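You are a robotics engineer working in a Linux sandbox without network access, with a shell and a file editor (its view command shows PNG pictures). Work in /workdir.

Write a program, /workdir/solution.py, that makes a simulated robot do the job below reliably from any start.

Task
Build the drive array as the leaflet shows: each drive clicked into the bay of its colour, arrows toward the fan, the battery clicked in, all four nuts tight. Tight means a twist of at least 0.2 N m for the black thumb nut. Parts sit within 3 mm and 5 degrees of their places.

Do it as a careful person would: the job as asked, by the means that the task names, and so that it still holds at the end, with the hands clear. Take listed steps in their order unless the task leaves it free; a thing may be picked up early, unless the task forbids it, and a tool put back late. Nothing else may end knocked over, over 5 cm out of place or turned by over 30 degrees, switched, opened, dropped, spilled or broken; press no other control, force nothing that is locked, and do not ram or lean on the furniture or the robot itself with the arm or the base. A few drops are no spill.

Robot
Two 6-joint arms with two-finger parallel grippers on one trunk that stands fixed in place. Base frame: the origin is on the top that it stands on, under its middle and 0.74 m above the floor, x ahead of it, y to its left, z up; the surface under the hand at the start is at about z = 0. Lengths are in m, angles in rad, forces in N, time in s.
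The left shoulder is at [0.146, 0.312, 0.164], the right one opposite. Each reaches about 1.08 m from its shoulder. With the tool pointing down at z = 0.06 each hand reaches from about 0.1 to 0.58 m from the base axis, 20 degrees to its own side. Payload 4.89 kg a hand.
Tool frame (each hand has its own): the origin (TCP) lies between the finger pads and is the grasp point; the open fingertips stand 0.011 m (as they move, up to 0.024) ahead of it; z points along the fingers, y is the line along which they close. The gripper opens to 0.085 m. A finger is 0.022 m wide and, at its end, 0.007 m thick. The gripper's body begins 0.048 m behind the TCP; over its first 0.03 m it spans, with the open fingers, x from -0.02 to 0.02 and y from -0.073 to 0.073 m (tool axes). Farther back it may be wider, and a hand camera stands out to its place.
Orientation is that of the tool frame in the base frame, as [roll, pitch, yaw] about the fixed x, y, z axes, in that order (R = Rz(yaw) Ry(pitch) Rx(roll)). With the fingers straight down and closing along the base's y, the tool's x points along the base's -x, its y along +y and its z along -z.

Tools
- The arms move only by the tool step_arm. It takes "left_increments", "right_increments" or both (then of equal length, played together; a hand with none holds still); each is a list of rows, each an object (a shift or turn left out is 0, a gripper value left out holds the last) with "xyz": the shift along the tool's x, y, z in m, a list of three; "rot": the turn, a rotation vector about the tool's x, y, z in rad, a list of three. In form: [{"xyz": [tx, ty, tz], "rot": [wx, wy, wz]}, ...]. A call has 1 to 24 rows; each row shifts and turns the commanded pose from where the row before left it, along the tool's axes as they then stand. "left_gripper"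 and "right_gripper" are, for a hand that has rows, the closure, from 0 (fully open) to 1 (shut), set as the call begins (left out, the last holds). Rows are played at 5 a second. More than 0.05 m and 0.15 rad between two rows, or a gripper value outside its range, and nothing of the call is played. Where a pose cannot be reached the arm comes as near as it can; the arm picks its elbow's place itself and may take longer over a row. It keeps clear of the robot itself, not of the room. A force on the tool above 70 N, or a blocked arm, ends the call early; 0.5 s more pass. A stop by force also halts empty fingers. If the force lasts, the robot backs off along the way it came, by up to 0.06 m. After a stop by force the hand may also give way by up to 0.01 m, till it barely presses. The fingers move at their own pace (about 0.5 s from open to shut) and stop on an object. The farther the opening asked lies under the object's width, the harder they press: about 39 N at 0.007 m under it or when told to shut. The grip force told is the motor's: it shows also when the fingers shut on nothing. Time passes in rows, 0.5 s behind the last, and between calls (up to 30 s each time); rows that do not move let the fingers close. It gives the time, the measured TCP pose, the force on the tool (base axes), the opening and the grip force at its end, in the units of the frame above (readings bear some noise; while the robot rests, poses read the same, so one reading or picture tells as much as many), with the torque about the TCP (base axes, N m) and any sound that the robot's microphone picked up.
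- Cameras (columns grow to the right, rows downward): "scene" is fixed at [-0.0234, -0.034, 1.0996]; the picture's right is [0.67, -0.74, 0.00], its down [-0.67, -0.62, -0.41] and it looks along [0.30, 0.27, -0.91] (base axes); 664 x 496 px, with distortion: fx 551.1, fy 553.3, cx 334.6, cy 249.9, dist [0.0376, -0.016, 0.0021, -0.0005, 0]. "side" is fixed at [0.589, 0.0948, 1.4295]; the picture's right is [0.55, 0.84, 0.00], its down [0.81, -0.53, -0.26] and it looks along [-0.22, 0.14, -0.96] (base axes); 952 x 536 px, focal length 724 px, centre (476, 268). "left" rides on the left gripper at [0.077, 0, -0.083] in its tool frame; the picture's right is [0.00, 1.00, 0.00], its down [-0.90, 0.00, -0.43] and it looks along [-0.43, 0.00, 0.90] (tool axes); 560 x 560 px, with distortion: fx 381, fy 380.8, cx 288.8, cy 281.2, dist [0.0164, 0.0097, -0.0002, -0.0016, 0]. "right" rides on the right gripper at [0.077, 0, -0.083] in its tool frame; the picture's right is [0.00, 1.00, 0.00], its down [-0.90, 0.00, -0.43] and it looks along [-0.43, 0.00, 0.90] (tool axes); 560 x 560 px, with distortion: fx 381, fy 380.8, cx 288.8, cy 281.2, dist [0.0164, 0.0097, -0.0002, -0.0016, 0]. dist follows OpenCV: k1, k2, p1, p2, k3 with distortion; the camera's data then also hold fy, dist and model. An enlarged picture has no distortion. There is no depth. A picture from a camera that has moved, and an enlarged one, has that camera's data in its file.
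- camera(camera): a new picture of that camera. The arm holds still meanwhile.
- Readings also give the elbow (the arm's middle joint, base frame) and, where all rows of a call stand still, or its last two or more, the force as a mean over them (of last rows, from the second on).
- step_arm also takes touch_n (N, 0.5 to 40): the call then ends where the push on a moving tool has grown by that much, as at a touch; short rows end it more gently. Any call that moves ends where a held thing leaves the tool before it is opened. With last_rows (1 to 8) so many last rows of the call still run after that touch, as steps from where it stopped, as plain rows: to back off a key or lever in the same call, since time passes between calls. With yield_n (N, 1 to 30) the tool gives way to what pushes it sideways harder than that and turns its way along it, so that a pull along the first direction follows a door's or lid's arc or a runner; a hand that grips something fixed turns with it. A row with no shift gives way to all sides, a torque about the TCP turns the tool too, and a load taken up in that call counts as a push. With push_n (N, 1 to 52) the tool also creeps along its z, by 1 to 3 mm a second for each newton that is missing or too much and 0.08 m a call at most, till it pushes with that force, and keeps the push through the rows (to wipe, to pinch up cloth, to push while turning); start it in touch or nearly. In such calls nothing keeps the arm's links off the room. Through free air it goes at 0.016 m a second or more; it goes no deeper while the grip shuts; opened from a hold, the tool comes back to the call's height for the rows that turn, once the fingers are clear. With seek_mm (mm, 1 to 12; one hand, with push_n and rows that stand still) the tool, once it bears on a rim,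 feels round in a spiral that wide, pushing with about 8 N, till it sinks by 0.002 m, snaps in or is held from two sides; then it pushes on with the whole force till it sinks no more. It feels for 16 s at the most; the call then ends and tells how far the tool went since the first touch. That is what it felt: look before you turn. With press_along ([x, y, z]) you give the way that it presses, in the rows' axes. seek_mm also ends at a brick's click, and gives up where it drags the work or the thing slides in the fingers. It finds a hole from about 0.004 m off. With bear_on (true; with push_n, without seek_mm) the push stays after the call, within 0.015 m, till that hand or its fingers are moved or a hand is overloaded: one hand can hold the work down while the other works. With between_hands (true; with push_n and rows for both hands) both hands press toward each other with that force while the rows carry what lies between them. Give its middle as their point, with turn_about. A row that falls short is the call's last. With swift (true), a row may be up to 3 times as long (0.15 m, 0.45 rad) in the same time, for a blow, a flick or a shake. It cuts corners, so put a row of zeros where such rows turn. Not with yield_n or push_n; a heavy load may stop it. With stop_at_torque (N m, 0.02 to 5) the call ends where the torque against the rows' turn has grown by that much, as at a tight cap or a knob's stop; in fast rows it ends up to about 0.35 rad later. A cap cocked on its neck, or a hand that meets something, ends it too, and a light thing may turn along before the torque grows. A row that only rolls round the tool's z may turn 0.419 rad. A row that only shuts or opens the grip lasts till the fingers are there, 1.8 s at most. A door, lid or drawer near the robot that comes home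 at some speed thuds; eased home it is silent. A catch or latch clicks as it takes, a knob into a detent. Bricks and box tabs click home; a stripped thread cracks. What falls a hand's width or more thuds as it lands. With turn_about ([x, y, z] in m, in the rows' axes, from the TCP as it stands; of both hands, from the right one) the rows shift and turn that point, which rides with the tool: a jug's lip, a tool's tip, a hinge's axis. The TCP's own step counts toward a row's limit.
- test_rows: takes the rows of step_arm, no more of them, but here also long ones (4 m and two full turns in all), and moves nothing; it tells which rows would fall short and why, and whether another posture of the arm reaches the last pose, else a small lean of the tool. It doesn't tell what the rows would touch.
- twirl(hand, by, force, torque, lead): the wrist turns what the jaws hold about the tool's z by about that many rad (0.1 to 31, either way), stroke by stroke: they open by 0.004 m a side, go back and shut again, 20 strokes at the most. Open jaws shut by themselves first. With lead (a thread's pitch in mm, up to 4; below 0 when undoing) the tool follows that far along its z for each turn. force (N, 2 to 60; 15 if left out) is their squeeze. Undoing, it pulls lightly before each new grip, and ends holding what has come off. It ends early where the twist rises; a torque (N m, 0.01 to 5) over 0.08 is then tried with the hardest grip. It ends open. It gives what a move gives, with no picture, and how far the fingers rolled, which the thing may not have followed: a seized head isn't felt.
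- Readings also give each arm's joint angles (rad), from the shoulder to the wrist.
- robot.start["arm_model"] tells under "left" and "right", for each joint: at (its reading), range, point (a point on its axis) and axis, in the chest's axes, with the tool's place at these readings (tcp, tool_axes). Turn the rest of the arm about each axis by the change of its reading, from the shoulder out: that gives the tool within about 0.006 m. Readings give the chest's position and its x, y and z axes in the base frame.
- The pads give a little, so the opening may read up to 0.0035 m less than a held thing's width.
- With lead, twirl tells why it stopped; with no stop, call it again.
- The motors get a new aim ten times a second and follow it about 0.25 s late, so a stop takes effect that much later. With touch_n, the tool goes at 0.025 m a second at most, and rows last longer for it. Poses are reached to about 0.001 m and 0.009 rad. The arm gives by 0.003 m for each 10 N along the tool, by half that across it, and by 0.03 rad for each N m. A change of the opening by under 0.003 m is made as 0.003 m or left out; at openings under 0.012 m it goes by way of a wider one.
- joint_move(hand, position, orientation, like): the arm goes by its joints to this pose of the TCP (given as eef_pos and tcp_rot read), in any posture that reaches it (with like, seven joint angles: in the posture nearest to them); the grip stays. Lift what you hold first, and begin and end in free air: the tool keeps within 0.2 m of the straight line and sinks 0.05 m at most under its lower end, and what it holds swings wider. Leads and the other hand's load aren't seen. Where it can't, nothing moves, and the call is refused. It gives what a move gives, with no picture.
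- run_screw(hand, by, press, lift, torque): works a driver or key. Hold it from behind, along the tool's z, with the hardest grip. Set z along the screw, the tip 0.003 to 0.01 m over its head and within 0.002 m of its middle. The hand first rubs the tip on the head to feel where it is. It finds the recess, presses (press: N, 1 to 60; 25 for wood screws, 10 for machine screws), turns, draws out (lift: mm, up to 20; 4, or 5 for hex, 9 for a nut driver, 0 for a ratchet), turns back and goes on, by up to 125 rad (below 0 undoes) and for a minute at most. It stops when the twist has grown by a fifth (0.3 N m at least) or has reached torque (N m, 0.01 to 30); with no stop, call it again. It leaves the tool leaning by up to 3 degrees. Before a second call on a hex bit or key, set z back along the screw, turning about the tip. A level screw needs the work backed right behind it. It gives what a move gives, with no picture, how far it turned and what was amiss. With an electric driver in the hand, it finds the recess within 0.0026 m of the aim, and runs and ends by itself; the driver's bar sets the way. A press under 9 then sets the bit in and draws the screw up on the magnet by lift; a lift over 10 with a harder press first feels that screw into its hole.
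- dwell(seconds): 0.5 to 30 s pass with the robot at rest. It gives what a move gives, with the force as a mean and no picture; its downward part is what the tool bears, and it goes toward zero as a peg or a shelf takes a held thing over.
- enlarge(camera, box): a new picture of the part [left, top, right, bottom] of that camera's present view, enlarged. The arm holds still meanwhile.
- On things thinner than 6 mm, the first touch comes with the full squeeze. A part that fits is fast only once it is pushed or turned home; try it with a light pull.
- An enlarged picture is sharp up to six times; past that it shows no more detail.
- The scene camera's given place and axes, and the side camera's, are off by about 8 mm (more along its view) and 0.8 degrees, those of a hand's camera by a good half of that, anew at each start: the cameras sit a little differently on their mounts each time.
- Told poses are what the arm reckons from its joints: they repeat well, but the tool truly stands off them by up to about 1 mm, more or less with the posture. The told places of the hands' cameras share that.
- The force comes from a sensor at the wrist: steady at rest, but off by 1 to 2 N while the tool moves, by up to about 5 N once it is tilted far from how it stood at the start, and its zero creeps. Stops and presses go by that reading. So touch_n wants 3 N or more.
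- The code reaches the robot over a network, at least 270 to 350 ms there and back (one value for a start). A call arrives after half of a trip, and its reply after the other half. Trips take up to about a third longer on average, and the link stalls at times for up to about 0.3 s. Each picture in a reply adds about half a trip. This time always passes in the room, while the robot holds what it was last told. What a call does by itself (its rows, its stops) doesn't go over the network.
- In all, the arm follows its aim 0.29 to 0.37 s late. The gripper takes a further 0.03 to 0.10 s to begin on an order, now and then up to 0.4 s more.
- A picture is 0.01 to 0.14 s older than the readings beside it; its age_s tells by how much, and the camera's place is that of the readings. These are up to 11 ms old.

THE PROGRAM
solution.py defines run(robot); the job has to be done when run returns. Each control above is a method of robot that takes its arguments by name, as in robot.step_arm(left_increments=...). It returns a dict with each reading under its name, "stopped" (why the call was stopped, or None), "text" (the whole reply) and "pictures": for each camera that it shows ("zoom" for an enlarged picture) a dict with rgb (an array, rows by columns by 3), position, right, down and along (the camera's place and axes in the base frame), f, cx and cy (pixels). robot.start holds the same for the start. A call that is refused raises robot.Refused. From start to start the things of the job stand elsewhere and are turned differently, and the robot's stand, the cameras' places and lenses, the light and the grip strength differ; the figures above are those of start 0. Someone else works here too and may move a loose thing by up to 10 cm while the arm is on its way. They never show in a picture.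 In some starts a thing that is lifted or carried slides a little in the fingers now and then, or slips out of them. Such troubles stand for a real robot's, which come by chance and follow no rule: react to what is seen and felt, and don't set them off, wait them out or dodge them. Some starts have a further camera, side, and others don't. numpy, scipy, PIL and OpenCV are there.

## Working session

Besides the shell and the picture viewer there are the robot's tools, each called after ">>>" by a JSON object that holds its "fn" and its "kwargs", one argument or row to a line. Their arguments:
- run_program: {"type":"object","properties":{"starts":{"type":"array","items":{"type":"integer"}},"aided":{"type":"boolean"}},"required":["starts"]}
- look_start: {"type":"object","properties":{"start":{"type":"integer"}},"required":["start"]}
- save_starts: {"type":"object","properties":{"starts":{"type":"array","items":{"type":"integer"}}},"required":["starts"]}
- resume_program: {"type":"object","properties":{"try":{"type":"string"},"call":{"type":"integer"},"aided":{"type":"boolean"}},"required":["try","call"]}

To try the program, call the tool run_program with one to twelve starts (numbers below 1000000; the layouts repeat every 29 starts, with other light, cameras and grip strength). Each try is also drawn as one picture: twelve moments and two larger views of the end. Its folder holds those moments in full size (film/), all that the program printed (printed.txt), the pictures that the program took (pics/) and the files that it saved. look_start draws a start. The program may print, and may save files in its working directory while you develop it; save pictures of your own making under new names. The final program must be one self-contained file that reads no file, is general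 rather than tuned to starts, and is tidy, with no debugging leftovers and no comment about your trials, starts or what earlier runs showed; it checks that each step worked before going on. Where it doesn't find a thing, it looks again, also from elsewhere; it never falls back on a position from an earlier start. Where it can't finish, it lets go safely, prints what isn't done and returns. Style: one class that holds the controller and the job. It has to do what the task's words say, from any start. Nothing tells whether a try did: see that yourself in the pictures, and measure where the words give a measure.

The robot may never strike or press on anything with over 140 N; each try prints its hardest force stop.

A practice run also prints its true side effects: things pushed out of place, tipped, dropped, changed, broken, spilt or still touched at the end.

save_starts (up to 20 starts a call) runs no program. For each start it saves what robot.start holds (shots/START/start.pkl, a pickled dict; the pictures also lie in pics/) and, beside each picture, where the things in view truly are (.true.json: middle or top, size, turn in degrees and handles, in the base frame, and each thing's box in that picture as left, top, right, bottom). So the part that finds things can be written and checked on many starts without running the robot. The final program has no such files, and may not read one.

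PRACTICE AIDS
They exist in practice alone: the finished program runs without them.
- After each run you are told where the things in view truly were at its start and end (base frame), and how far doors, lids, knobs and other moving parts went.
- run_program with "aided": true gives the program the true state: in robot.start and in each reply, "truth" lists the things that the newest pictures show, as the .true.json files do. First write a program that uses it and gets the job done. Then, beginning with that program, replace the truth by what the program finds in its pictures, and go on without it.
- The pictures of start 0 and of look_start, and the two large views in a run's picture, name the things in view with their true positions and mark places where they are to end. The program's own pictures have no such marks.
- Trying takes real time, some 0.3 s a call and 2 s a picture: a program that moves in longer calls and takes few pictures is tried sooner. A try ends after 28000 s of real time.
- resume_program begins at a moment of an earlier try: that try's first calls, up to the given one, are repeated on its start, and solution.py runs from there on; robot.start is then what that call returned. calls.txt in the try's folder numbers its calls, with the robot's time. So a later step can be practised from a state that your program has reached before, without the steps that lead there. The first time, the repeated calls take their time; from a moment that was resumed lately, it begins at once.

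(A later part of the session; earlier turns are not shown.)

```bash
cd /workdir && cat src/a_head.py
```

```text
"""Builds the drive array: battery and drives, fan and filter, sleeves, top plate, thumb nuts."""
import itertools
from types import SimpleNamespace as Record

import cv2
import numpy as np
from scipy import ndimage
from scipy.optimize import least_squares
from scipy.spatial.transform import Rotation

HANDS = ('right', 'left')
UP = np.array([0.0, 0.0, 1.0])
OPEN = 0.085

# The kit, in metres. The chassis frame lies in the middle of its top, with y toward the battery bay.
BOARD_TOP, DECK, BAY_DEPTH, POST_TOP = 0.009, 0.045, 0.026, 0.100
CHASSIS = (0.125, 0.270, 0.036)
POSTS = [(x, y) for y in (0.122, -0.122) for x in (-0.05, 0.05)]
BAYS = {'battery': 0.110, 'red': 0.074, 'yellow': 0.041, 'green': 0.008, 'blue': -0.025,
        'fan': -0.064, 'filter': -0.099}
DRIVES = ('red', 'yellow', 'green', 'blue')
LABEL, LABEL_X = (0.015, 0.022), 0.0515
SIZES = {'battery': (0.050, 0.020, 0.072), 'fan': (0.080, 0.025, 0.098), 'filter': (0.080, 0.012, 0.106),
         'sleeve': (0.016, 0.016, 0.086), 'nut': (0.027, 0.027, 0.016), 'plate': (0.125, 0.270, 0.003),
         **{colour: (0.076, 0.013, 0.104) for colour in DRIVES}}
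HANDLE, HANDLE_TOP = (0.012, 0.100, 0.012), 0.040
# Hue and its spread in degrees, and the least saturation.
HUES = {'red': (0, 12, 0.45), 'yellow': (52, 10, 0.5), 'green': (128, 28, 0.35), 'blue': (226, 20, 0.35), 'battery': (25, 7, 0.68)}


# ---------------------------------------------------------------- poses

def pose(position=(0, 0, 0), rotvec=(0, 0, 0)):
    T = np.eye(4)
    T[:3, :3] = Rotation.from_rotvec(rotvec).as_matrix()
    T[:3, 3] = position
    return T


def spin(angle):
    return pose(rotvec=(0, 0, angle))


def lean(angle):
    return pose(rotvec=(0, angle, 0))


def shifted(T, shift):
    return pose(shift) @ T


def raised(T, height):
    return shifted(T, UP * height)


def inverse(T):
    return np.linalg.inv(T)


def apply(T, points):
    return np.asarray(points, float) @ np.swapaxes(T[..., :3, :3], -1, -2) + (T[:3, 3] if T.ndim == 2 else T[:, None, :3, 3])


def step_between(A, B):
    """Shift and rotation vector that take pose A to pose B, in A's axes."""
    D = inverse(A) @ B
    return D[..., :3, 3], Rotation.from_matrix(D[..., :3, :3]).as_rotvec()


def unit(v):
    return v / np.maximum(np.linalg.norm(v, axis=-1, keepdims=True), 1e-12)


def dot(a, b):
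    return np.sum(a * b, axis=-1)


def heading(T):
    return np.arctan2(T[1, 0], T[0, 0])


def slant(T):
    """Angle between a pose's z axis and the vertical, whichever way up."""
    return np.arccos(min(1.0, abs(T[2, 2])))


DOWN = lean(np.pi)


# ---------------------------------------------------------------- the arms' geometry

def read_arm(model, chest):
    """Link lengths and limits of one arm, from the model that the robot tells."""
    point, axis, limit = (np.array(model[key]) for key in ('point', 'axis', 'range'))
    wrist = abs((point[6] - point[5]) @ axis[5])
    return Record(base=point[0] + chest, offset=(point[5] - point[0]) @ axis[1],
                  upper=np.linalg.norm(np.cross(point[3] - point[1], axis[1])),
                  fore=np.linalg.norm(point[4] - point[3]), wrist=wrist,
                  tool=np.sqrt(np.sum((model['tcp'] - point[5]) ** 2) - wrist ** 2),
                  low=np.array([-2.0, limit[1, 0], 0.25, -1.3, 0.5, limit[6, 0]]) + 0.05,
                  high=np.array([2.0, limit[1, 1], limit[3, 1], 1.3, np.pi - 0.5, limit[6, 1]]) - 0.05)


def arm_plane(angle):
    zero = np.zeros_like(angle)
    return np.stack([np.cos(angle), np.sin(angle), zero], -1), np.stack([-np.sin(angle), np.cos(angle), zero], -1)


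def posture_for(arm, T):
    """Elbow-up angles (heading, shoulder, elbow, wrist pitch, wrist side, roll) for tool poses; NaN out of reach."""
    x, z = T[..., :3, 0], T[..., :3, 2]
    w = T[..., :3, 3] - arm.tool * z - arm.base
    with np.errstate(invalid='ignore'):
        turn = np.arctan2(w[..., 1], w[..., 0]) - np.arcsin(arm.offset / np.hypot(w[..., 0], w[..., 1]))
        out, across = arm_plane(turn)
        link = unit(np.cross(z, across))
        pitch = np.arctan2(-link[..., 2], dot(link, out))
        a, b = dot(w, out) - arm.wrist * np.cos(pitch), w[..., 2] + arm.wrist * np.sin(pitch)
        elbow = np.arccos((a * a + b * b - arm.upper ** 2 - arm.fore ** 2) / (2 * arm.upper * arm.fore))
        shoulder = np.arctan2(a, b) - np.arctan2(arm.fore * np.sin(elbow), arm.upper + arm.fore * np.cos(elbow))
        roll = np.arctan2(-dot(x, np.cross(z, link)), -dot(x, link))
        return np.stack([turn, shoulder, elbow, pitch, np.arccos(dot(z, across)), roll], -1)


def skeleton(arm, q):
    """Tool poses and link capsules (end, end, radius) for rows of postures."""
    turn, shoulder, elbow, pitch, side, roll = np.atleast_2d(q).T[..., None]
    out, across = arm_plane(turn[:, 0])
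    inward = np.sign(arm.offset) * across
    base = arm.base + 0 * out
    bend = base + arm.upper * (np.sin(shoulder) * out + np.cos(shoulder) * UP)
    end = bend + arm.fore * (np.sin(shoulder + elbow) * out + np.cos(shoulder + elbow) * UP)
    link = np.cos(pitch) * out - np.sin(pitch) * UP
    z = np.cos(side) * across - np.sin(side) * (np.sin(pitch) * out + np.cos(pitch) * UP)
    x = -np.cos(roll) * link - np.sin(roll) * np.cross(z, link)
    first = end + arm.offset * across
    second = first + arm.wrist * link
    T = np.tile(np.eye(4), (len(out), 1, 1))
    T[:, :3] = np.stack([x, np.cross(z, x), z, second + arm.tool * z], -1)
    capsules = [(base - 0.1 * UP, base + 0.02 * UP, 0.065), (base + 0.04 * inward, base + 0.158 * inward, 0.06),
                (base + 0.138 * inward, bend + 0.138 * inward, 0.05), (bend + 0.03 * inward, bend + 0.147 * inward, 0.055),
                (bend, end, 0.04), (end - 0.013 * inward, first, 0.04), (first, second, 0.04),
                (second - 0.02 * z, second + 0.15 * z, 0.04)]
    return T, capsules


def finger_lead(gap):
    """How far the fingertips stand ahead of the TCP at this opening."""
    return np.sqrt(0.0575 ** 2 - (gap / 2 - 0.0056) ** 2) - 0.033


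def hand_balls(gap):
    """Balls (x, y, z, radius) in the tool frame that cover the fingers, the gripper's body and the camera."""
    tip, half = finger_lead(gap), gap / 2
    balls = [(0.082, 0, -0.097, 0.032), (0.05, 0, -0.11, 0.025), (0, 0, -0.085, 0.04)]
    for s in (-1, 1):
        balls += [(x, s * (half + 0.0037), tip - h, 0.0038) for x in (-0.0075, 0, 0.0075) for h in (0.0035, 0.0105)]
        balls += [(x, s * (half + 0.0065), tip - h, 0.0068) for x in (-0.0055, 0.0055) for h in (0.022, 0.032)]
        balls += [(x, s * (half + 0.016), tip - 0.05, 0.012) for x in (-0.008, 0.008)]
        balls += [(0, s * (0.036 + half * 0.4), -0.058, 0.022), (0, s * 0.015, -0.068, 0.022)]
    return np.array(balls)


def box_gaps(points, boxes):
    """Signed distance from each point to the nearest of the boxes (pose, size)."""
    frames = inverse(np.array([T for T, _ in boxes]))
    local = points @ frames[:, :3, :3].reshape(-1, 3).T
    d = np.abs(local.reshape(*points.shape[:-1], -1, 3) + frames[:, :3, 3]) - np.array([size for _, size in boxes]) / 2
    return (np.linalg.norm(np.maximum(d, 0), axis=-1) + np.minimum(d.max(-1), 0)).min(-1)


def capsule_gaps(points, capsules):
    """Distance from each point (rows, n, 3) to the nearest of the capsules."""
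    gaps = []
    for a, b, radius in capsules:
        a, span = a[:, None], (b - a)[:, None]
        along = np.clip(dot(points - a, span) / dot(span, span), 0, 1)
        gaps.append(np.linalg.norm(points - a - along[..., None] * span, axis=-1) - radius)
    return np.min(gaps, 0)


def capsule_balls(capsules):
    """Centres (rows, n, 3) and radii of balls strung along capsules."""
    centres, radii = [], []
    for a, b, radius in capsules:
        count = int(np.nanmax(np.linalg.norm(b - a, axis=-1), initial=0) / 0.04) + 2
        centres += [a + (b - a) * t for t in np.linspace(0, 1, count)]
        radii += [radius] * count
    return np.stack(centres, 1), np.array(radii)


def snapped(T):
    """The nearest pose that the arm can be aimed at: whole millimetres and half degrees."""
    angles = np.round(Rotation.from_matrix(T[:3, :3]).as_euler('xyz', degrees=True) * 2) / 2
    return pose(np.round(T[:3, 3], 3), Rotation.from_euler('xyz', angles, degrees=True).as_rotvec())


def line(A, B, stride=0.045, turn=0.135):
    """Poses in equal steps from A to B, A left out."""
    shift, rotvec = step_between(A, B)
    count = int(max(np.linalg.norm(shift) / stride, np.linalg.norm(rotvec) / turn) - 1e-6) + 1
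    return [A @ pose(shift * k / count, rotvec * k / count) for k in range(1, count + 1)]


def sweep(arm, start, end):
    """Tool poses, each a row apart, as the joints turn evenly from one posture to another."""
    share = np.linspace(0, 1, 61)
    T = skeleton(arm, start + share[:, None] * (end - start))[0]
    shift, rotvec = step_between(T[:-1], T[1:])
    rows = np.r_[0, np.cumsum(np.maximum(np.linalg.norm(shift, axis=1) / 0.045, np.linalg.norm(rotvec, axis=1) / 0.135))]
    share = np.interp(np.linspace(0, rows[-1], int(rows[-1]) + 2)[1:], rows, share)
    return list(skeleton(arm, start + share[:, None] * (end - start))[0])


def rows_along(start, poses):
    shifts, turns = step_between(np.array([start, *poses[:-1]]), np.array(poses))
    return [{'xyz': shift.round(7).tolist(), 'rot': turn.round(7).tolist()} for shift, turn in zip(shifts, turns)]


def part_boxes(kind, T):
    """The boxes (pose, size) that a part fills."""
    if kind != 'plate':
        return [(T, SIZES[kind])]
    return [(T, SIZES[kind]), (T @ pose((0, 0, HANDLE_TOP / 2 - 0.0015)), (*HANDLE[:2], HANDLE_TOP))]


def box_points(T, size):
    """Points over a box, no more than 2 cm apart."""
    spans = [np.linspace(-s / 2, s / 2, int(s / 0.02) + 2) for s in size]
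    return apply(T, list(itertools.product(*spans)))
```

```bash
cd /workdir && cat src/b_vision.py src/c_motion.py src/d_look.py
```

```text
# ---------------------------------------------------------------- pictures

def told_pose(picture):
    """The camera's pose as the robot tells it: x to the picture's right, y down, z along the view."""
    axes = np.array([picture['right'], picture['down'], picture['along']]).T
    return pose(picture['position'], Rotation.from_matrix(axes).as_rotvec())


def make_view(picture, correction, blockers):
    """An undistorted picture with its camera and its edges (structure tensor, relative to the brightness)."""
    smooth = cv2.GaussianBlur(picture['rgb'].astype(np.float32), (0, 0), np.clip(picture['f'] / 1000, 0.7, 1.5))
    gx, gy = (cv2.Sobel(smooth, -1, *order, scale=1 / 8) for order in ((1, 0), (0, 1)))
    level = cv2.GaussianBlur(smooth.max(-1), (0, 0), 5) + 25
    edges = np.stack([dot(gx, gx), dot(gx, gy), dot(gy, gy)], -1) / level[..., None] ** 2
    return Record(told=told_pose(picture), camera=told_pose(picture) @ correction, f=picture['f'], rgb=smooth, edges=edges,
                  centre=np.array([picture['cx'], picture['cy']]) - 0.5, blockers=blockers)


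def project(view, points):
    seen = apply(inverse(view.camera), points)
    return view.f * seen[..., :2] / np.maximum(seen[..., 2:], 1e-3) + view.centre


def on_level(view, pixels, height):
    """Where the rays through pixels meet a level plane."""
    rays = np.concatenate([(pixels - view.centre) / view.f, np.ones_like(pixels[..., :1])], -1) @ view.camera[:3, :3].T
    return view.camera[:3, 3] + rays * (height - view.camera[2, 3]) / rays[..., 2:]


def in_frame(view, pixels, border=3):
    return np.all((pixels > border) & (pixels < np.array(view.rgb.shape[1::-1]) - 1 - border), axis=-1)


def look_up(image, pixels):
    grid = np.atleast_3d(pixels[None] if pixels.ndim == 2 else pixels).astype(np.float32)
    return cv2.remap(image, grid, None, cv2.INTER_LINEAR).reshape(*pixels.shape[:-1], -1)


def hue_match(rgb, colour):
    """From 0 to 1, how well pixels fit one of the kit's strong colours."""
    hue, saturation, value = np.moveaxis(cv2.cvtColor(np.float32(rgb).reshape(1, -1, 3), cv2.COLOR_RGB2HSV)[0], -1, 0)
    middle, width, least = HUES[colour]
    match = np.clip(1.5 - np.abs((hue - middle + 180) % 360 - 180) / width, 0, 1) * np.clip((saturation - least) / 0.1 + 0.5, 0, 1)
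    return (match * (value > 20)).reshape(np.shape(rgb)[:-1])


def label_places():
    return [(colour, np.array([side * LABEL_X, BAYS[colour], 0])) for colour in DRIVES for side in (-1, 1)]


def find_labels(view):
    """The chassis' pose and the pixels of its colour labels, as (pose, {label number: pixel}); None if not seen."""
    blobs = []
    for colour in DRIVES:
        mask = (hue_match(view.rgb, colour) > 0.5).astype(np.uint8)
        for contour in cv2.findContours(mask, cv2.RETR_EXTERNAL, cv2.CHAIN_APPROX_NONE)[0]:
            if len(contour) > 12 and in_frame(view, contour).all():
                rim = on_level(view, contour[:, 0].astype(float), DECK)[:, :2].astype(np.float32) * 1000
                sides, moments = np.sort(cv2.minAreaRect(rim)[1]), cv2.moments(rim)
                if np.allclose(sides / 1000, LABEL, rtol=0.22, atol=0) and moments['m00'] > 0.85 * sides.prod():
                    blobs.append((colour, np.array([moments['m10'], moments['m01'], 0]) / moments['m00'] / 1000 + UP * DECK))
    places = label_places()
    pairs = [(k, spot) for k, (colour, _) in enumerate(places) for seen, spot in blobs if seen == colour]
    best = None, {}
    for (i, a), (j, b) in itertools.combinations(pairs, 2):
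        seen, drawn = b - a, places[j][1] - places[i][1]
        if np.linalg.norm(drawn) > 0.06 and abs(np.linalg.norm(seen) / np.linalg.norm(drawn) - 1) < 0.08:
            T = pose((a + b) / 2) @ spin(np.arctan2(*seen[1::-1]) - np.arctan2(*drawn[1::-1])) @ pose(-(places[i][1] + places[j][1]) / 2)
            found = {k: project(view, spot) for k, spot in pairs if np.linalg.norm(apply(T, places[k][1]) - spot) < 0.006}
            if len(found) > len(best[1]):
                best = T, found
    return best if len(best[1]) >= 5 else None


def fit_mount(views):
    """The error in the camera's told place, and the chassis' pose, from several views of the labels."""
    sightings = [(view, *found) for view in views if (found := find_labels(view))]
    if len(sightings) < 3:
        return None
    first, places = sightings[0][1], np.array([place for _, place in label_places()])

    def misfit(x):
        correction, chassis = pose(x[:3], x[3:6]), shifted(first @ spin(x[9]), x[6:9])
        rows = [x[:6] / [0.02, 0.02, 0.02, 0.03, 0.03, 0.03], [x[8] / 0.003]]
        for view, _, found in sightings:
            seen = apply(inverse(view.told @ correction) @ chassis, places[list(found)])
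            rows.append(((seen[:, :2] - (np.array(list(found.values())) - view.centre) / view.f * seen[:, 2:]) * 1000).ravel())
        return np.concatenate(rows)

    fit = least_squares(misfit, np.zeros(10), x_scale=0.001, loss='soft_l1', f_scale=0.5)
    return pose(fit.x[:3], fit.x[3:6]), shifted(first @ spin(fit.x[9]), fit.x[6:9]), np.median(np.abs(fit.fun[7:])) / 1000


class DriveArrayJob:
    """The controller for both arms, and the job that they do."""

    def __init__(self, robot):
        self.robot = robot
        self.now = robot.start
        chest = np.array(self.now['chest position'])
        self.arms = {hand: read_arm(self.now['arm_model'][hand], chest) for hand in HANDS}
        self.aim = {hand: snapped(self.tool(hand)) for hand in HANDS}
        self.gap = {hand: OPEN for hand in HANDS}
        self.mount = {hand: inverse(self.tool(hand)) @ told_pose(self.now['pictures'][hand]) for hand in HANDS}
        self.lens = {hand: self.now['pictures'][hand] for hand in HANDS}
        self.correction = {}
        self.hand = None
        self.chassis = None
        self.parts = []
        self.held = None
        self.heard = ''

    # ------------------------------------------------------------ moving

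    def tool(self, hand=None):
        hand = hand or self.hand
        return pose(self.now[hand + '_eef_pos'], Rotation.from_euler('xyz', self.now[hand + '_tcp_rot']).as_rotvec())

    def force(self):
        return np.array(self.now.get(self.hand + '_mean force', self.now[self.hand + '_force']))

    def opening(self):
        return self.now[self.hand + '_finger_gap']

    def note(self, reply):
        self.now = reply
        self.heard += ' '.join(text for text in reply['text'].split('\n') if text.startswith('heard'))

    def follow(self, poses, gap=None, rest=2, **options):
        """Plays the poses and then some still rows. False if a touch or a slip ended it early."""
        hand = self.hand
        poses = list(poses) or [self.aim[hand]]
        poses += [poses[-1]] * rest
        if gap is not None:
            self.gap[hand] = gap
            options[hand + '_gripper'] = float(np.clip(1 - gap / OPEN, 0, 1))
        for first in range(0, len(poses), 24):
            chunk = poses[first:first + 24]
            self.note(self.robot.step_arm(**{hand + '_increments': rows_along(self.aim[hand], chunk)}, **options))
            self.aim[hand] = chunk[-1]
            if self.now['stopped'] and 'touch_n' in options:
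                self.aim[hand] = raised(chunk[-1], self.tool()[2, 3] - chunk[-1][2, 3])
                return False
            if self.now['stopped'] or 'out of reach' in self.now['text']:
                self.note(self.robot.step_arm(**{hand + '_increments': [{}, {}]}))
                self.aim[hand] = snapped(self.tool())
                return False
        return True

    def glide(self, goal, stride=0.045, **options):
        return self.follow(line(self.aim[self.hand], goal, stride), **options)

    def rise(self, height, **options):
        return self.glide(raised(self.aim[self.hand], height), **options)

    def settle(self, goal):
        """Brings the free hand to a nearby pose, as exactly as it can be aimed."""
        goal = snapped(goal)
        for _ in range(3):
            shift, turn = step_between(self.tool(), goal)
            if np.abs(shift).max() < 0.0006 and np.abs(turn).max() < 0.006:
                self.aim[self.hand] = goal
                return
            self.aim[self.hand] = snapped(self.tool())
            self.glide(goal)

    def obstacles(self, without=None):
        """Boxes that the arms keep out of: table, boards, wall, leaflet, camera pole, chassis and parts."""
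        boxes = [(pose((0.3, 0, -0.1)), (2, 3, 0.2)), (pose((-0.035, 0, 0)), (0.17, 0.09, 0.15)),
                 (pose((-0.17, 0, 0.6)), (0.18, 0.08, 1.2))]
        if self.chassis is None:
            return boxes + [(pose((0.6, 0, 0.1)), (0.6, 3, 0.4))]
        bench = self.bench
        boxes += [(bench @ pose((0.0735, 0.0125, 0)), (0.287, 0.681, 2 * BOARD_TOP)),
                  (bench @ pose((0.0735, -0.762, 0)), (0.287, 0.8, 2 * BOARD_TOP)),
                  (bench @ pose((0.0735, -0.86, 0)), (0.287, 0.6, 0.12)),
                  (bench @ pose((0.35, -0.5, 0)), (0.22, 0.9, 0.16)),
                  (bench @ pose((0.54, 0, 0.5)), (0.2, 3, 2)),
                  (bench @ pose((0.36, 0.19, 0.11), (0, 0.54, 0)), (0.08, 0.45, 0.31)),
                  (self.chassis @ pose((0, 0, -CHASSIS[2] / 2)), CHASSIS)]
        boxes += [(self.chassis @ pose((x, y, POST_TOP / 2)), (0.006, 0.006, POST_TOP)) for x, y in POSTS]
        for part in self.parts:
            if part is not without and part is not self.held and part.pose is not None:
                boxes += part_boxes(part.kind, part.pose)
        return boxes

    def parked(self, hand):
        """The posture in which an arm is folded back out of the other's way."""
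        return np.array([0.9 * np.sign(self.arms[hand].offset) if hand == 'left' else -0.3, -0.6, 1.25, 0, np.pi / 2, 0])

    def clearance(self, hand, poses, gap, boxes, load=None):
        """For each tool pose, by how much the arm clears the boxes and the robot, beyond the margins it needs."""
        arm, other = self.arms[hand], HANDS[hand == HANDS[0]]
        q = posture_for(arm, np.array(poses))
        spare = np.full(len(q), -1.0)
        with np.errstate(invalid='ignore'):
            inside = np.all((q > arm.low) & (q < arm.high), axis=1)
        if not inside.any():
            return spare
        T, capsules = skeleton(arm, q[inside])
        balls = hand_balls(gap)
        gripper, radii = apply(T, balls[:, :3]), balls[:, 3]
        links, link_radii = capsule_balls(capsules[1:])
        wrist, wrist_radii = capsule_balls(capsules[5:])
        resting = posture_for(self.arms[other], self.aim[other]) if hand == self.hand else self.parked(other)
        idle = skeleton(self.arms[other], resting)[1]
        gaps = [box_gaps(gripper, boxes) - radii - np.where(radii > 0.01, 0.005, 0.001),
                box_gaps(links, boxes) - link_radii - 0.008,
                capsule_gaps(gripper, idle + capsules[:3]) - radii - 0.04,
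                capsule_gaps(wrist, idle + capsules[:3]) - wrist_radii - 0.045]
        if load is not None:
            load = apply(T, load)
            gaps += [box_gaps(load, boxes) - 0.007, capsule_gaps(load, idle + capsules[:3]) - 0.015]
        spare[inside] = np.concatenate(gaps, axis=1).min(1)
        return spare

    def route(self, hand, start, goal, gap, boxes, load=None):
        """Poses that lead up from the start, over and down to the goal; None if there is no clear way."""
        arm, heights = self.arms[hand], np.array([0, 0.02, 0.04, 0.07, 0.1, 0.13, 0.16, 0.2, 0.25, 0.3])
        ends = []
        for T in (start, goal):
            column = [raised(T, height) for height in heights]
            bare = self.clearance(hand, column, gap, boxes)
            bare[0] = 0
            reached = np.minimum.accumulate(bare) >= min(0, self.clearance(hand, [T], gap, boxes)[0] if T is start else 0)
            clear = self.clearance(hand, column, gap, boxes, load) >= 0
            ends.append([(heights[k], column[k]) for k in np.flatnonzero(reached & clear)])
        pairs = sorted(itertools.product(*ends), key=lambda pair: pair[0][0] + pair[1][0])
        for margin, ((_, A), (_, B)) in itertools.product((0.012, 0), pairs):
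            qa, qb = posture_for(arm, np.array([A, B]))
            over = sweep(arm, qa, qb)
            close = skeleton(arm, np.linspace(qa, qb, 3 * len(over) + 2))[0]
            need = margin * np.minimum(1, np.minimum(*(np.linalg.norm(close[:, :3, 3] - T[:3, 3], axis=1) for T in (A, B))) / 0.08)
            if np.all(self.clearance(hand, close, gap, boxes, load) >= need):
                up = [] if np.allclose(A, start) else line(start, A) + [A]
                down = [] if np.allclose(B, goal) else [B] + line(B, goal)
                return up + over + down
        return None

    def load(self, part, in_hand):
        """Points of a held part, in the tool frame."""
        return np.concatenate([box_points(*box) for box in part_boxes(part.kind, in_hand)])

    def reachable(self, poses):
        """Asks the robot whether it would follow these poses from where it is."""
        poses = poses[len(poses) % -(-len(poses) // 24) - 1::-(-len(poses) // 24)][-24:] if len(poses) > 24 else poses
        reply = self.robot.test_rows(**{self.hand + '_increments': rows_along(self.aim[self.hand], poses)})
        return 'fall short' not in reply['text']

    def travel(self, goal, gap=None):
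        """Takes the hand, with what it holds, to a pose by a clear way. False if there is none."""
        hand = self.hand
        load = self.load(self.held, self.held.in_hand) if self.held else None
        widest = self.gap[hand] if gap is None else gap
        poses = self.route(hand, self.aim[hand], goal, self.opening() if self.held else widest, self.obstacles(), load)
        return poses is not None and self.follow(poses, gap)

    def withdraw(self):
        """Raises the hand from where it starts and draws it back from the wall."""
        x, _, z = self.aim[self.hand][:3, 3]
        self.glide(shifted(self.aim[self.hand], (0, 0, 0.42 - z)), rest=0)
        self.glide(shifted(self.aim[self.hand], (min(0, 0.48 - x), 0, 0.06)), rest=0)

    def park(self):
        arm = self.arms[self.hand]
        if not self.travel(skeleton(arm, self.parked(self.hand))[0][0]):
            raise RuntimeError(f'the {self.hand} arm finds no way to fold back')

    def use(self, hand):
        """Makes this the working hand, with the other arm folded back."""
        if hand != self.hand:
            self.park()
            self.hand = hand
        if hand not in self.correction:
            self.calibrate()

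    # ------------------------------------------------------------ choosing how to take a part

    def grips(self, kind):
        """Ways to hold an upright part: (cost, tool pose in the part's frame, opening beforehand)."""
        width, thickness, height = SIZES[kind]
        top, depth, spare, yaws = height / 2, 0.022, 0.012, np.arange(2) * np.pi
        tilts = np.radians([0, -8, 8, -15, 15, -22, 22, -30, 30, -38, 38])
        if kind == 'plate':
            top, depth, thickness, spare, yaws = HANDLE_TOP - height / 2, 0.020, HANDLE[0], 0.024, yaws + np.pi / 2
        elif kind == 'sleeve':
            yaws, tilts = np.arange(8) * np.pi / 4, tilts[:5]
        elif kind == 'nut':
            depth, spare, yaws, tilts = 0.013, 0.012, np.arange(12) * np.pi / 6, [0]
        return [(abs(tilt), pose((0, 0, top - depth / 2)) @ spin(yaw) @ DOWN @ lean(tilt) @
                 pose((0, 0, depth / 2 - finger_lead(thickness))), thickness + spare) for yaw in yaws for tilt in tilts]

    def seats(self, part):
        """The poses, in the chassis frame, that count as the part's place, and how deep it goes in."""
        height = SIZES[part.kind][2]
        if part.kind in BAYS:
            yaws = [0] if part.kind in DRIVES else [0, np.pi]
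            return [pose((0, BAYS[part.kind], height / 2 - BAY_DEPTH)) @ spin(yaw) for yaw in yaws], BAY_DEPTH
        sleeve, plate = SIZES['sleeve'][2], SIZES['plate'][2]
        if part.kind == 'plate':
            return [pose((0, 0, sleeve + height / 2)) @ spin(yaw) for yaw in (0, np.pi)], POST_TOP - sleeve
        floor = 0 if part.kind == 'sleeve' else sleeve + plate
        return [pose((*part.post, floor + height / 2)) @ spin(yaw) for yaw in np.arange(8) * np.pi / 4], POST_TOP - floor

    def plans(self, part, grips, goals, depth):
        """Yields clear ways to take the part to one of the goals, the simplest first."""
        boxes, around = self.obstacles(), self.obstacles(without=part)
        thickness = SIZES[part.kind][1] if part.kind != 'plate' else HANDLE[0]
        ways = []
        for hand, (cost, grip, gap) in itertools.product(HANDS, grips):
            take = part.pose @ grip
            spare = self.clearance(hand, [take, raised(take, 0.02), raised(take, 0.045)], gap, around).min()
            if spare < 0:
                continue
            puts = np.array([goal @ grip for goal in goals])
            room = np.minimum(self.clearance(hand, puts, min(gap, thickness + 0.007), around),
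                              self.clearance(hand, raised(puts, depth + 0.008), thickness, around))
            q = posture_for(self.arms[hand], np.array([take, *puts]))
            for k in np.flatnonzero(room >= 0):
                effort = 0.05 * abs(q[k + 1, 5] - q[0, 5]) + 0.03 * (abs(q[0, 5]) + abs(q[k + 1, 5]))
                effort += 0.3 * (hand != self.hand) + 20 * max(0, 0.008 - spare) + 20 * max(0, 0.008 - room[k])
                ways.append(Record(cost=cost + effort, hand=hand, grip=grip, gap=gap, goal=goals[k]))
        for way in sorted(ways, key=lambda way: way.cost)[:25]:
            lifted, over = raised(part.pose @ way.grip, 0.03), raised(way.goal @ way.grip, depth + 0.008)
            if self.route(way.hand, lifted, over, thickness, around, self.load(part, inverse(way.grip))) is not None:
                yield way

    # ------------------------------------------------------------ looking

    def view(self, point, distance, yaw, tilt, roll=0.0):
        """The tool pose from which the camera sees a point, clear of the fingers; tilt 0 looks straight down."""
        mount = self.mount[self.hand]
        turned = spin(yaw) @ DOWN @ lean(np.arcsin(-mount[0, 2]) - tilt) @ pose(rotvec=(roll, 0, 0))
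        return shifted(turned, point - apply(turned @ mount, unit(np.array([0, -0.15, 1])) * distance))

    def go_and_see(self, views):
        """Takes the camera to the first of the views that it can get to."""
        spare = self.clearance(self.hand, views, self.gap[self.hand], self.obstacles())
        return any(self.travel(views[k]) for k in np.flatnonzero(spare > 0.004)[:6])

    def photo(self, points=None):
        """A picture from the working hand; an enlarged one round the points, if any are given."""
        hand = self.hand
        if points is None:
            reply = self.robot.camera(camera=hand)
        else:
            lens = self.lens[hand]
            seen = apply(inverse(self.tool() @ self.mount[hand] @ self.correction.get(hand, np.eye(4))), points)
            pixels = lens['f'] * seen[:, :2] / seen[:, 2:] + (lens['cx'], lens['cy'])
            extent = np.array(lens['rgb'].shape[1::-1])
            half = np.clip(np.ptp(pixels, axis=0).max() / 2, extent.min() / 12, extent.min() / 2)
            middle = np.clip((pixels.min(0) + pixels.max(0)) / 2, half, extent - half)
            reply = self.robot.enlarge(camera=hand, box=[int(v) for v in (*(middle - half), *(middle + half))])
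        self.last_reply = reply
        return next(iter(reply['pictures'].values()))

    def label_area(self):
        return apply(self.chassis, [(x, y, 0) for x in (-0.07, 0.07) for y in (-0.045, 0.095)])

    def calibration_pictures(self):
        arm, middle, pictures = self.arms[self.hand], self.label_area().mean(0), []
        facing = np.arctan2(*(middle - arm.base)[1::-1])
        for yaw, tilt, roll, distance in ((-1.5, 0.3, 0, 0.3), (-0.7, 0.1, 0.3, 0.27), (0, 0.55, 0, 0.3), (0, 0, -0.3, 0.27),
                                          (0.8, 0.3, 0, 0.36), (1.5, 0.2, 0, 0.27)):
            if self.go_and_see([self.view(middle, distance + back, facing + yaw, t, r) for back in (0, 0.06)
                                for t, r in ((tilt, roll), (0.45, 0), (0.1, 0))]):
                pictures.append(self.photo(self.label_area()))
        return pictures

    def survey_pictures(self):
        arm, pictures = self.arms[self.hand], []
        stops = [(0.13, y) for y in (0.27, 0.09, -0.09, -0.27, -0.42)] + [(-0.1, y) for y in (-0.42, -0.27, -0.09, 0.09, 0.27)]
        for x, y in stops:
            point = apply(self.bench, (x, y, 0))
            facing = np.arctan2(*(point - arm.base)[1::-1])
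            if self.go_and_see([self.view(point, 0.45, facing + turn, tilt) for tilt in (0.1, 0.3, 0.5, 0.7, -0.15)
                                for turn in (0, 1.57, -1.57, 2.6)]):
                pictures.append(self.photo())
        return pictures
```

```bash
cd /workdir && cat src/dev_log.py src/dev_aided.py ds.py dv.py fake.py fk.sh t5.py t2.py; ls runs v shots | head -150
```

```text
import pickle, time, traceback
LOG = open('log.txt', 'w')
def log(*a): print(*a, file=LOG, flush=True)
def fmt(v, k=1, d=1): return '[' + ' '.join('%.*f' % (d, x * k) for x in v) + ']'
class Spy:
    def __init__(s, robot):
        s.r = robot; s.start = robot.start; s.Refused = robot.Refused; s.n = 0; s.job = None; s.index = []; s.tag = ''; s.clock = 0
    def __getattr__(s, name):
        def call(**k):
            r = getattr(s.r, name)(**k); s.n += 1; j = s.job; h = j.hand
            if name in ('camera', 'enlarge'):
                s.index.append(dict(n=s.n, name=name, tag=s.tag, hand=h, tool=j.tool(), gap=j.opening(), truth=r.get('truth')))
                log(s.n, 'pic', s.tag)
            elif name == 'test_rows':
                if 'fall short' in r['text']: log(s.n, 'TEST', r['text'][:300])
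            else:
                ex = [l for l in r['text'].split('\n') if not l.startswith(('left_', 'right_', 'chest', 'clock', 'left joints', 'right joints', 'head pan'))]
                ex = ' | '.join(ex).replace('the force on the tool changed by as much as was asked; the commanded pose now lies on the row\'s line, as far along as the tool got', 'TOUCH')
                o = ' '.join(f'{a}={np.round(b, 2)}' for a, b in k.items() if not a.endswith('increments') and a != 'hand')
                s.clock = r['clock']
                log(s.n, name[:4], h[0].upper(), '%.0fs' % r['clock'], fmt(r[h + '_eef_pos'], 1000), fmt(np.array(r[h + '_tcp_rot']) % (2 * np.pi) - [np.pi, 0, 0] - 2 * np.pi * (np.array(r[h + '_tcp_rot']) < 0) * [0, 1, 1], 57.296),
                    'F', fmt(r.get(h + '_mean force', r[h + '_force'])), 'M', fmt(r[h + '_torque'], 1000, 0), 'g%.1f' % (r[h + '_finger_gap'] * 1000), o.replace(h + '_gripper', 'c'), ex)
            return r
        return call
    def save(s): pickle.dump(s.index, open('index.pkl', 'wb'))


KIND={'yellow drive':'yellow','blue drive':'blue','red drive':'red','green drive':'green','orange battery':'battery','black fan cassette':'fan','white dust filter':'filter','silver top plate':'plate','silver sleeve':'sleeve','black thumb nut':'nut'}
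def tpose(t):
    k=KIND[t['name']]; c=np.array(t['centre'])
    if k=='plate': c[2]-=0.0185
    return pose(c)@spin(np.radians(t['yaw'])+np.pi/2)
class Aided(DriveArrayJob):
    def calibrate(s):
        s.robot.tag='cal'; s.calibration_pictures(); s.correction[s.hand]=np.eye(4)
    def update(s,p):
        c=[t for t in s.last_reply['truth'] if KIND.get(t['name'])==p.kind]
        if not c: return False
        t=min(c,key=lambda t:np.linalg.norm(tpose(t)[:3,3]-p.pose[:3,3]))
        d=tpose(t)[:3,3]-p.pose[:3,3]
        if np.linalg.norm(d)>0.003: log('MOVED',p.kind,fmt(d,1000),t['yaw'],t['tilt'])
        p.pose=tpose(t); p.tilt=t['tilt']; return np.linalg.norm(d)<0.003
    def inhand(s,p,tag):
        s.robot.tag=tag+' '+p.kind; s.photo()
        c=[t for t in s.last_reply['truth'] if KIND.get(t['name'])==p.kind]; E=s.tool()@p.in_hand
        if not c: log('INHAND unseen'); return
        t=min(c,key=lambda t:np.linalg.norm(tpose(t)[:3,3]-E[:3,3])); d=tpose(t)[:3,3]-E[:3,3]
        log('INHAND' if np.linalg.norm(d)<0.002 and t['tilt']<2 else 'SLID',tag,p.kind,fmt(d,1000),t['yaw'],t['tilt'])
    def around(s,p,m=0.012):
        return np.concatenate([box_points(T,np.array(z)+2*m) for T,z in part_boxes(p.kind,p.pose)])
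    def one(s,p,rng):
        log('=====',p.kind,fmt(p.pose[:3,3],1000),p.tilt)
        goals,depth=s.seats(p); goals=[s.chassis@g for g in goals]
        for attempt in range(3):
            w=next(s.plans(p,s.grips(p.kind),goals,depth),None) if p.tilt<5 else None
            if w is None:
                log('NOPLAN'); s.robot.tag='odd '+p.kind
                c=p.pose[:3,3]; f=np.arctan2(*(c-s.arms[s.hand].base)[1::-1])
                for yaw in (-1.5,0,1.5):
                    if s.go_and_see([s.view(c,d,f+yaw+e,t) for d in (0.22,0.3) for t in (0.45,0.2,0.7) for e in (0,0.5,-0.5)]): s.photo(s.around(p))
                return
            s.use(w.hand); take=p.pose@w.grip; s.robot.tag='look '+p.kind
            top=p.pose[:3,3]+UP*(SIZES[p.kind][2]/2 if p.kind!='plate' else 0); yaw=heading(take@DOWN); d=0.32 if p.kind=='plate' else 0.2
            s.follow([],OPEN,rest=0) if s.gap[s.hand]!=OPEN else None
            ok=True
            for tl,rl in ((-0.1,0.3),(0.45,0)):
                if s.go_and_see([s.view(top,d+b,yaw,t,r) for b in (0,0.05,0.1) for t,r in ((tl,rl),(tl,-rl),(tl+0.2,rl),(tl+0.2,-rl),(tl-0.2,0))]):
                    s.photo(s.around(p)); ok=s.update(p) and ok
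            if ok: break
        take=p.pose@w.grip
        if not s.travel(raised(take,0.04),w.gap): log('NOTRAVEL'); return
        s.settle(raised(take,0.04))
        if not s.glide(snapped(take),touch_n=6,rest=1): log('BLOCKED'); s.rise(0.05); return
        s.follow([],0,rest=3); p.in_hand=inverse(w.grip); s.held=p
        d=inverse(s.tool())@p.pose; p.in_hand=shifted(p.in_hand,(d[:3,3]-p.in_hand[:3,3])*[1,0,1])
        s.inhand(p,'grasp'); s.rise(0.03); s.inhand(p,'lift')
        off=rng.normal(0,0.0013,3)*[1,1,0]*(rng.random()<0.5)
        put=shifted(w.goal@inverse(p.in_hand),off); over=raised(put,depth+0.006); log('OFF',fmt(off,1000),'home',fmt(put[:3,3],1000))
        ok=s.travel(over)
        if s.opening()<0.005 or not ok:
            log('LOST',ok); s.held=None; s.robot.tag='lost'; s.photo(); s.follow([],OPEN); s.go_and_see([s.view(s.tool()[:3,3]*[1,1,0],0.4,heading(s.tool()@DOWN),t) for t in (0.3,0.1,0.5)]); s.photo(); s.update(p); return
        s.settle(over); s.inhand(p,'over'); s.robot.tag='foot '+p.kind
        s.photo(box_points(raised(w.goal,depth-SIZES[p.kind][2]/2),(SIZES[p.kind][0]+0.03,SIZES[p.kind][1]+0.03,0.02)))
        s.heard=''
        if not s.rise(-0.011,stride=0.002,touch_n=4) and s.tool()[2,3]>put[2,3]+depth-0.003:
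            s.follow([],rest=3); s.rise(-0.001,rest=3)
            s.note(s.robot.step_arm(**{s.hand+'_increments':[{}]*3},push_n=9,seek_mm=4,press_along=(-s.tool()[2,:3]).tolist())); s.aim[s.hand]=snapped(s.tool())
            log('SEEK',fmt(s.tool()[:3,3]-put[:3,3]+off,1000)); s.inhand(p,'sought')
        if p.kind in ('battery',)+DRIVES:
            s.rise(put[2,3]-0.011-s.aim[s.hand][2,3],stride=0.003,touch_n=30,rest=3); log('PUSH',s.heard,fmt(s.tool()[:3,3]-put[:3,3],1000))
            s.rise(s.tool()[2,3]-s.aim[s.hand][2,3]+0.0,rest=3)
            s.rise(0.001,rest=3)
        else:
            s.rise(put[2,3]-0.003-s.aim[s.hand][2,3],stride=0.004,touch_n=6,rest=3); log('DOWN',fmt(s.tool()[:3,3]-put[:3,3],1000))
        s.inhand(p,'in')
        if p.kind=='nut':
            s.note(s.robot.twirl(hand=s.hand,by=5,lead=1.0,torque=0.3)); s.aim[s.hand]=snapped(s.tool())
        s.follow([],min(w.gap,s.opening()+0.008) if p.kind!='nut' else 0.04); s.held=None; p.pose=w.goal
        s.rise(0.045); s.robot.tag='done '+p.kind; s.photo(); s.update(p)
    def work(s):
        T=s.robot.start['truth']; rng=np.random.default_rng(int(s.now['left_eef_pos'][0]*1e4))
        s.hand='right'; s.withdraw(); s.hand='left'; s.withdraw(); s.park(); s.hand='right'
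        s.go_and_see([s.view(np.array([0.26,0.14,0.04]),0.55,1.2,t) for t in (0.2,0.4)]); s.robot.tag='first'; s.photo()
        T={(t['name'],tuple(t['centre'])):t for t in T+s.last_reply['truth'] if t['name'] in KIND}
        g=[t for t in T.values() if t['name']=='white dust filter'][0]['centre']
        s.bench=pose((np.round((g[0]-.1475-.0275)/.05)*.05+.0275,g[1]+.255,0)); s.chassis=raised(s.bench,DECK)
        mk=lambda T:[Record(kind=KIND[t['name']],pose=tpose(t),tilt=t['tilt']) for t in T.values()]
        s.parts=mk(T); s.calibrate(); s.robot.tag='survey'; s.survey_pictures()
        for i in s.robot.index:
            for t in i['truth']:
                if t['name'] in KIND and not any(t['name']==k[0] and np.linalg.norm(np.subtract(t['centre'],k[1]))<0.004 for k in T): T[(t['name'],tuple(t['centre']))]=t; log('NEW',t)
        s.parts=mk(T); log(len(s.parts),'parts')
        for k in ['battery','yellow','blue','red','green','fan','filter','sleeve','plate','nut']:
            for i,p in enumerate([p for p in s.parts if p.kind==k][:4]):
                p.post=POSTS[i]; s.one(p,rng); s.robot.save()
def run(robot):
    spy=Spy(robot); j=Aided(spy); spy.job=j
    try: j.work()
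    except Exception: log(traceback.format_exc()); print('EXC',traceback.format_exc()[-300:])
    spy.save(); log('cpu',time.process_time())
import pickle,glob,json,cv2,numpy as np
def load(run,tag=None):
    I=pickle.load(open(f'/workdir/runs/{run}/index.pkl','rb')); F=[f for f in sorted(glob.glob(f'/workdir/runs/{run}/pics/*.png'),key=lambda f:int(f.split('/')[-1].split('_')[0])) if '/000_' not in f]
    out=[]
    for i,f in zip(I,F):
        if tag is None or i['tag'].startswith(tag):
            p=json.load(open(f[:-3]+'json')); p['rgb']=cv2.imread(f)[...,::-1].copy(); i['pic']=p; i['file']=f; out.append(i)
    return out
import os,time,sys
for f in ('a_head','b_vision','c_motion','d_look'): 
    if f=='d_look': continue
    exec(open(f'/workdir/src/{f}.py').read())
import ds,pickle
from sheet import sheet
from tr import truth,start
np.set_printoptions(precision=1,suppress=True,linewidth=170)
RUNS=[0,2,4,5,9,10,13,14,15,17,21,22]
KIND={'yellow drive':'yellow','blue drive':'blue','red drive':'red','green drive':'green','orange battery':'battery','black fan cassette':'fan','white dust filter':'filter','silver top plate':'plate','silver sleeve':'sleeve','black thumb nut':'nut'}
def tpose(t):
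    k=KIND[t['name']]; c=np.array(t['centre'])
    if k=='plate': c[2]-=0.0185
    return pose(c)@spin(np.radians(t['yaw'])+np.pi/2)
def chassis_true(s):
    g=[t for t in truth(s%29) if t['name']=='white dust filter'][0]['centre']
    return pose((np.round((g[0]-.1475-.0275)/.05)*.05+.0275,g[1]+.255,DECK))
CAL=pickle.load(open('/workdir/v/cal.pkl','rb')) if os.path.exists('/workdir/v/cal.pkl') else {}
def views(s,tag,cal=True,run='008'):
    out=[]
    for i in ds.load(f'{run}_start{s}',tag):
        p=i['pic']
        if 'dist' in p:
            K=np.array([[p['f'],0,p['cx']-.5],[0,p['fy'],p['cy']-.5],[0,0,1]]); K2=K.copy(); K2[1,1]=p['f']
            p['rgb']=cv2.undistort(p['rgb'],K,np.array(p['dist']),None,K2)
        v=make_view(p,CAL[s,i['hand']] if cal else np.eye(4),hand_solids(i['tool'],i['gap']) if 'hand_solids' in globals() else [])
        v.i=i; out.append(v)
    return out
# kinematic stand-in for the robot, for catching plain errors offline
import numpy as np
from scipy.spatial.transform import Rotation as Rot
from tr import start,truth
class Fake:
    class Refused(Exception): pass
    def __init__(s,n):
        s.start=dict(start(n)); s.truth=truth(n); s.start['truth']=s.truth; s.now=dict(s.start); s.t=0
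    def step_arm(s,**k):
        h='left' if 'left_increments' in k else 'right'; s.now=dict(s.now)
        p=np.array(s.now[h+'_eef_pos']); R=Rot.from_euler('xyz',s.now[h+'_tcp_rot']); rows=k[h+'_increments']; assert 1<=len(rows)<=24
        for r in rows:
            x=np.array(r.get('xyz',[0,0,0.])); w=np.array(r.get('rot',[0,0,0.])); assert np.linalg.norm(x)<=.05 and np.linalg.norm(w)<=.15,r
            p=p+R.apply(x); R=R*Rot.from_rotvec(w)
        s.t+=len(rows)*.2+.9; s.now.update({h+'_eef_pos':p.tolist(),h+'_tcp_rot':R.as_euler('xyz').tolist(),'clock':s.t,'text':'','stopped':None})
        if h+'_gripper' in k: s.now[h+'_finger_gap']=max(.013,.085*(1-k[h+'_gripper']))
        return s.now
    def twirl(s,**k): return s.now
    def test_rows(s,**k): return {'text':''}
    def camera(s,camera): return {'pictures':{camera:s.start['pictures'][camera]},'truth':s.truth}
    def enlarge(s,camera,box): return s.camera(camera)
cd /workdir/tmp; for s in "$@"; do python -c "
import sys; sys.path.insert(0,'..')
import solution,fake
solution.run(fake.Fake($s))"; grep -c pic log.txt; grep -E "NO|LOST|cpu|Error" log.txt; tail -4 log.txt | cut -c1-100; done
from dv import *
for s in RUNS:
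    V=views(s,('cal','first'),False); f=find_labels(V[0])
    for h in HANDS:
        W=[v for v in V[1:] if v.i['hand']==h]
        if not W: continue
        t0=time.time(); r=fit_mount(W); CAL[s,h]=r[0]
        sh,ro=step_between(np.eye(4),r[0]); d=step_between(chassis_true(s),r[1])
        print(s,h[0],f and len(f[1]),[len((find_labels(v) or (0,[]))[1]) for v in W],sh*1e3,ro*1e3,'ch',d[0]*1e3,np.degrees(d[1][2]).round(2),'res %.2f'%(r[2]*1e3),'%.1fs'%(time.time()-t0))
pickle.dump(CAL,open('v/cal.pkl','wb'))
import sys,time
for f in ('a_head','b_vision','c_motion'): exec(open(f'src/{f}.py').read())
from tr import *
np.set_printoptions(precision=2,suppress=True,linewidth=150)
KIND={'yellow drive':'yellow','blue drive':'blue','red drive':'red','green drive':'green','orange battery':'battery','black fan cassette':'fan','white dust filter':'filter','silver top plate':'plate','silver sleeve':'sleeve','black thumb nut':'nut'}
def tpose(t):
    k=KIND[t['name']]; c=np.array(t['centre'])
    if k=='plate': c[2]-=0.0185
    return pose(c)@spin(np.radians(t['yaw'])+np.pi/2)
if __name__=='__main__':
 for s in map(int,sys.argv[1:]):
    j=DriveArrayJob(Record(start=start(s))); T=truth(s); j.hand='right'
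    g=[t for t in T if t['name']=='white dust filter'][0]['centre']
    j.bench=pose((g[0]-.1475,g[1]+.255,0)); j.chassis=raised(j.bench,DECK)
    j.parts=[Record(kind=KIND[t['name']],pose=tpose(t),tilt=t['tilt']) for t in T if t['name'] in KIND]
    for p in j.parts:
        if p.kind in DRIVES or p.kind=='plate': p.pose[:3,:3]=np.eye(3)
    out=[];t0=time.time()
    for k in ['battery','yellow','blue','red','green','fan','filter','sleeve','plate','nut']:
        for i,p in enumerate([p for p in j.parts if p.kind==k]):
            p.post=POSTS[i]; goals,depth=j.seats(p)
            w=next(j.plans(p,j.grips(k),[j.chassis@g for g in goals],depth),None)
            if w is None: out.append(f'{k}:NONE{p.pose[:3,3]}'); p.pose=j.chassis@goals[0]
            else:
                tk=p.pose@w.grip; out.append('%s:%s%d/%d'%(k[:2],w.hand[0].upper(),np.degrees(heading(w.goal@w.grip@DOWN)),np.degrees(slant(tk)))); j.hand=w.hand; p.pose=w.goal
    print(s,j.bench[:2,3],' '.join(out),'%.1fs'%(time.time()-t0))
runs:
003_start1
004_start1
005_start1
006_start1
006_start14
006_start15
006_start4
007_start1
008_start0
008_start10
008_start13
008_start14
008_start15
008_start17
008_start2
008_start21
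008_start22
008_start4
008_start5
008_start9

shots:
0
1
10
11
12
13
14
15
16
17
18
19
2
20
21
22
23
24
25
26
27
28
29
3
30
4
5
6
7
8
9

v:
a.png
b.png
ba1.pkl
ba14.pkl
ba15.pkl
ba4.pkl
c.png
cal.pkl
```

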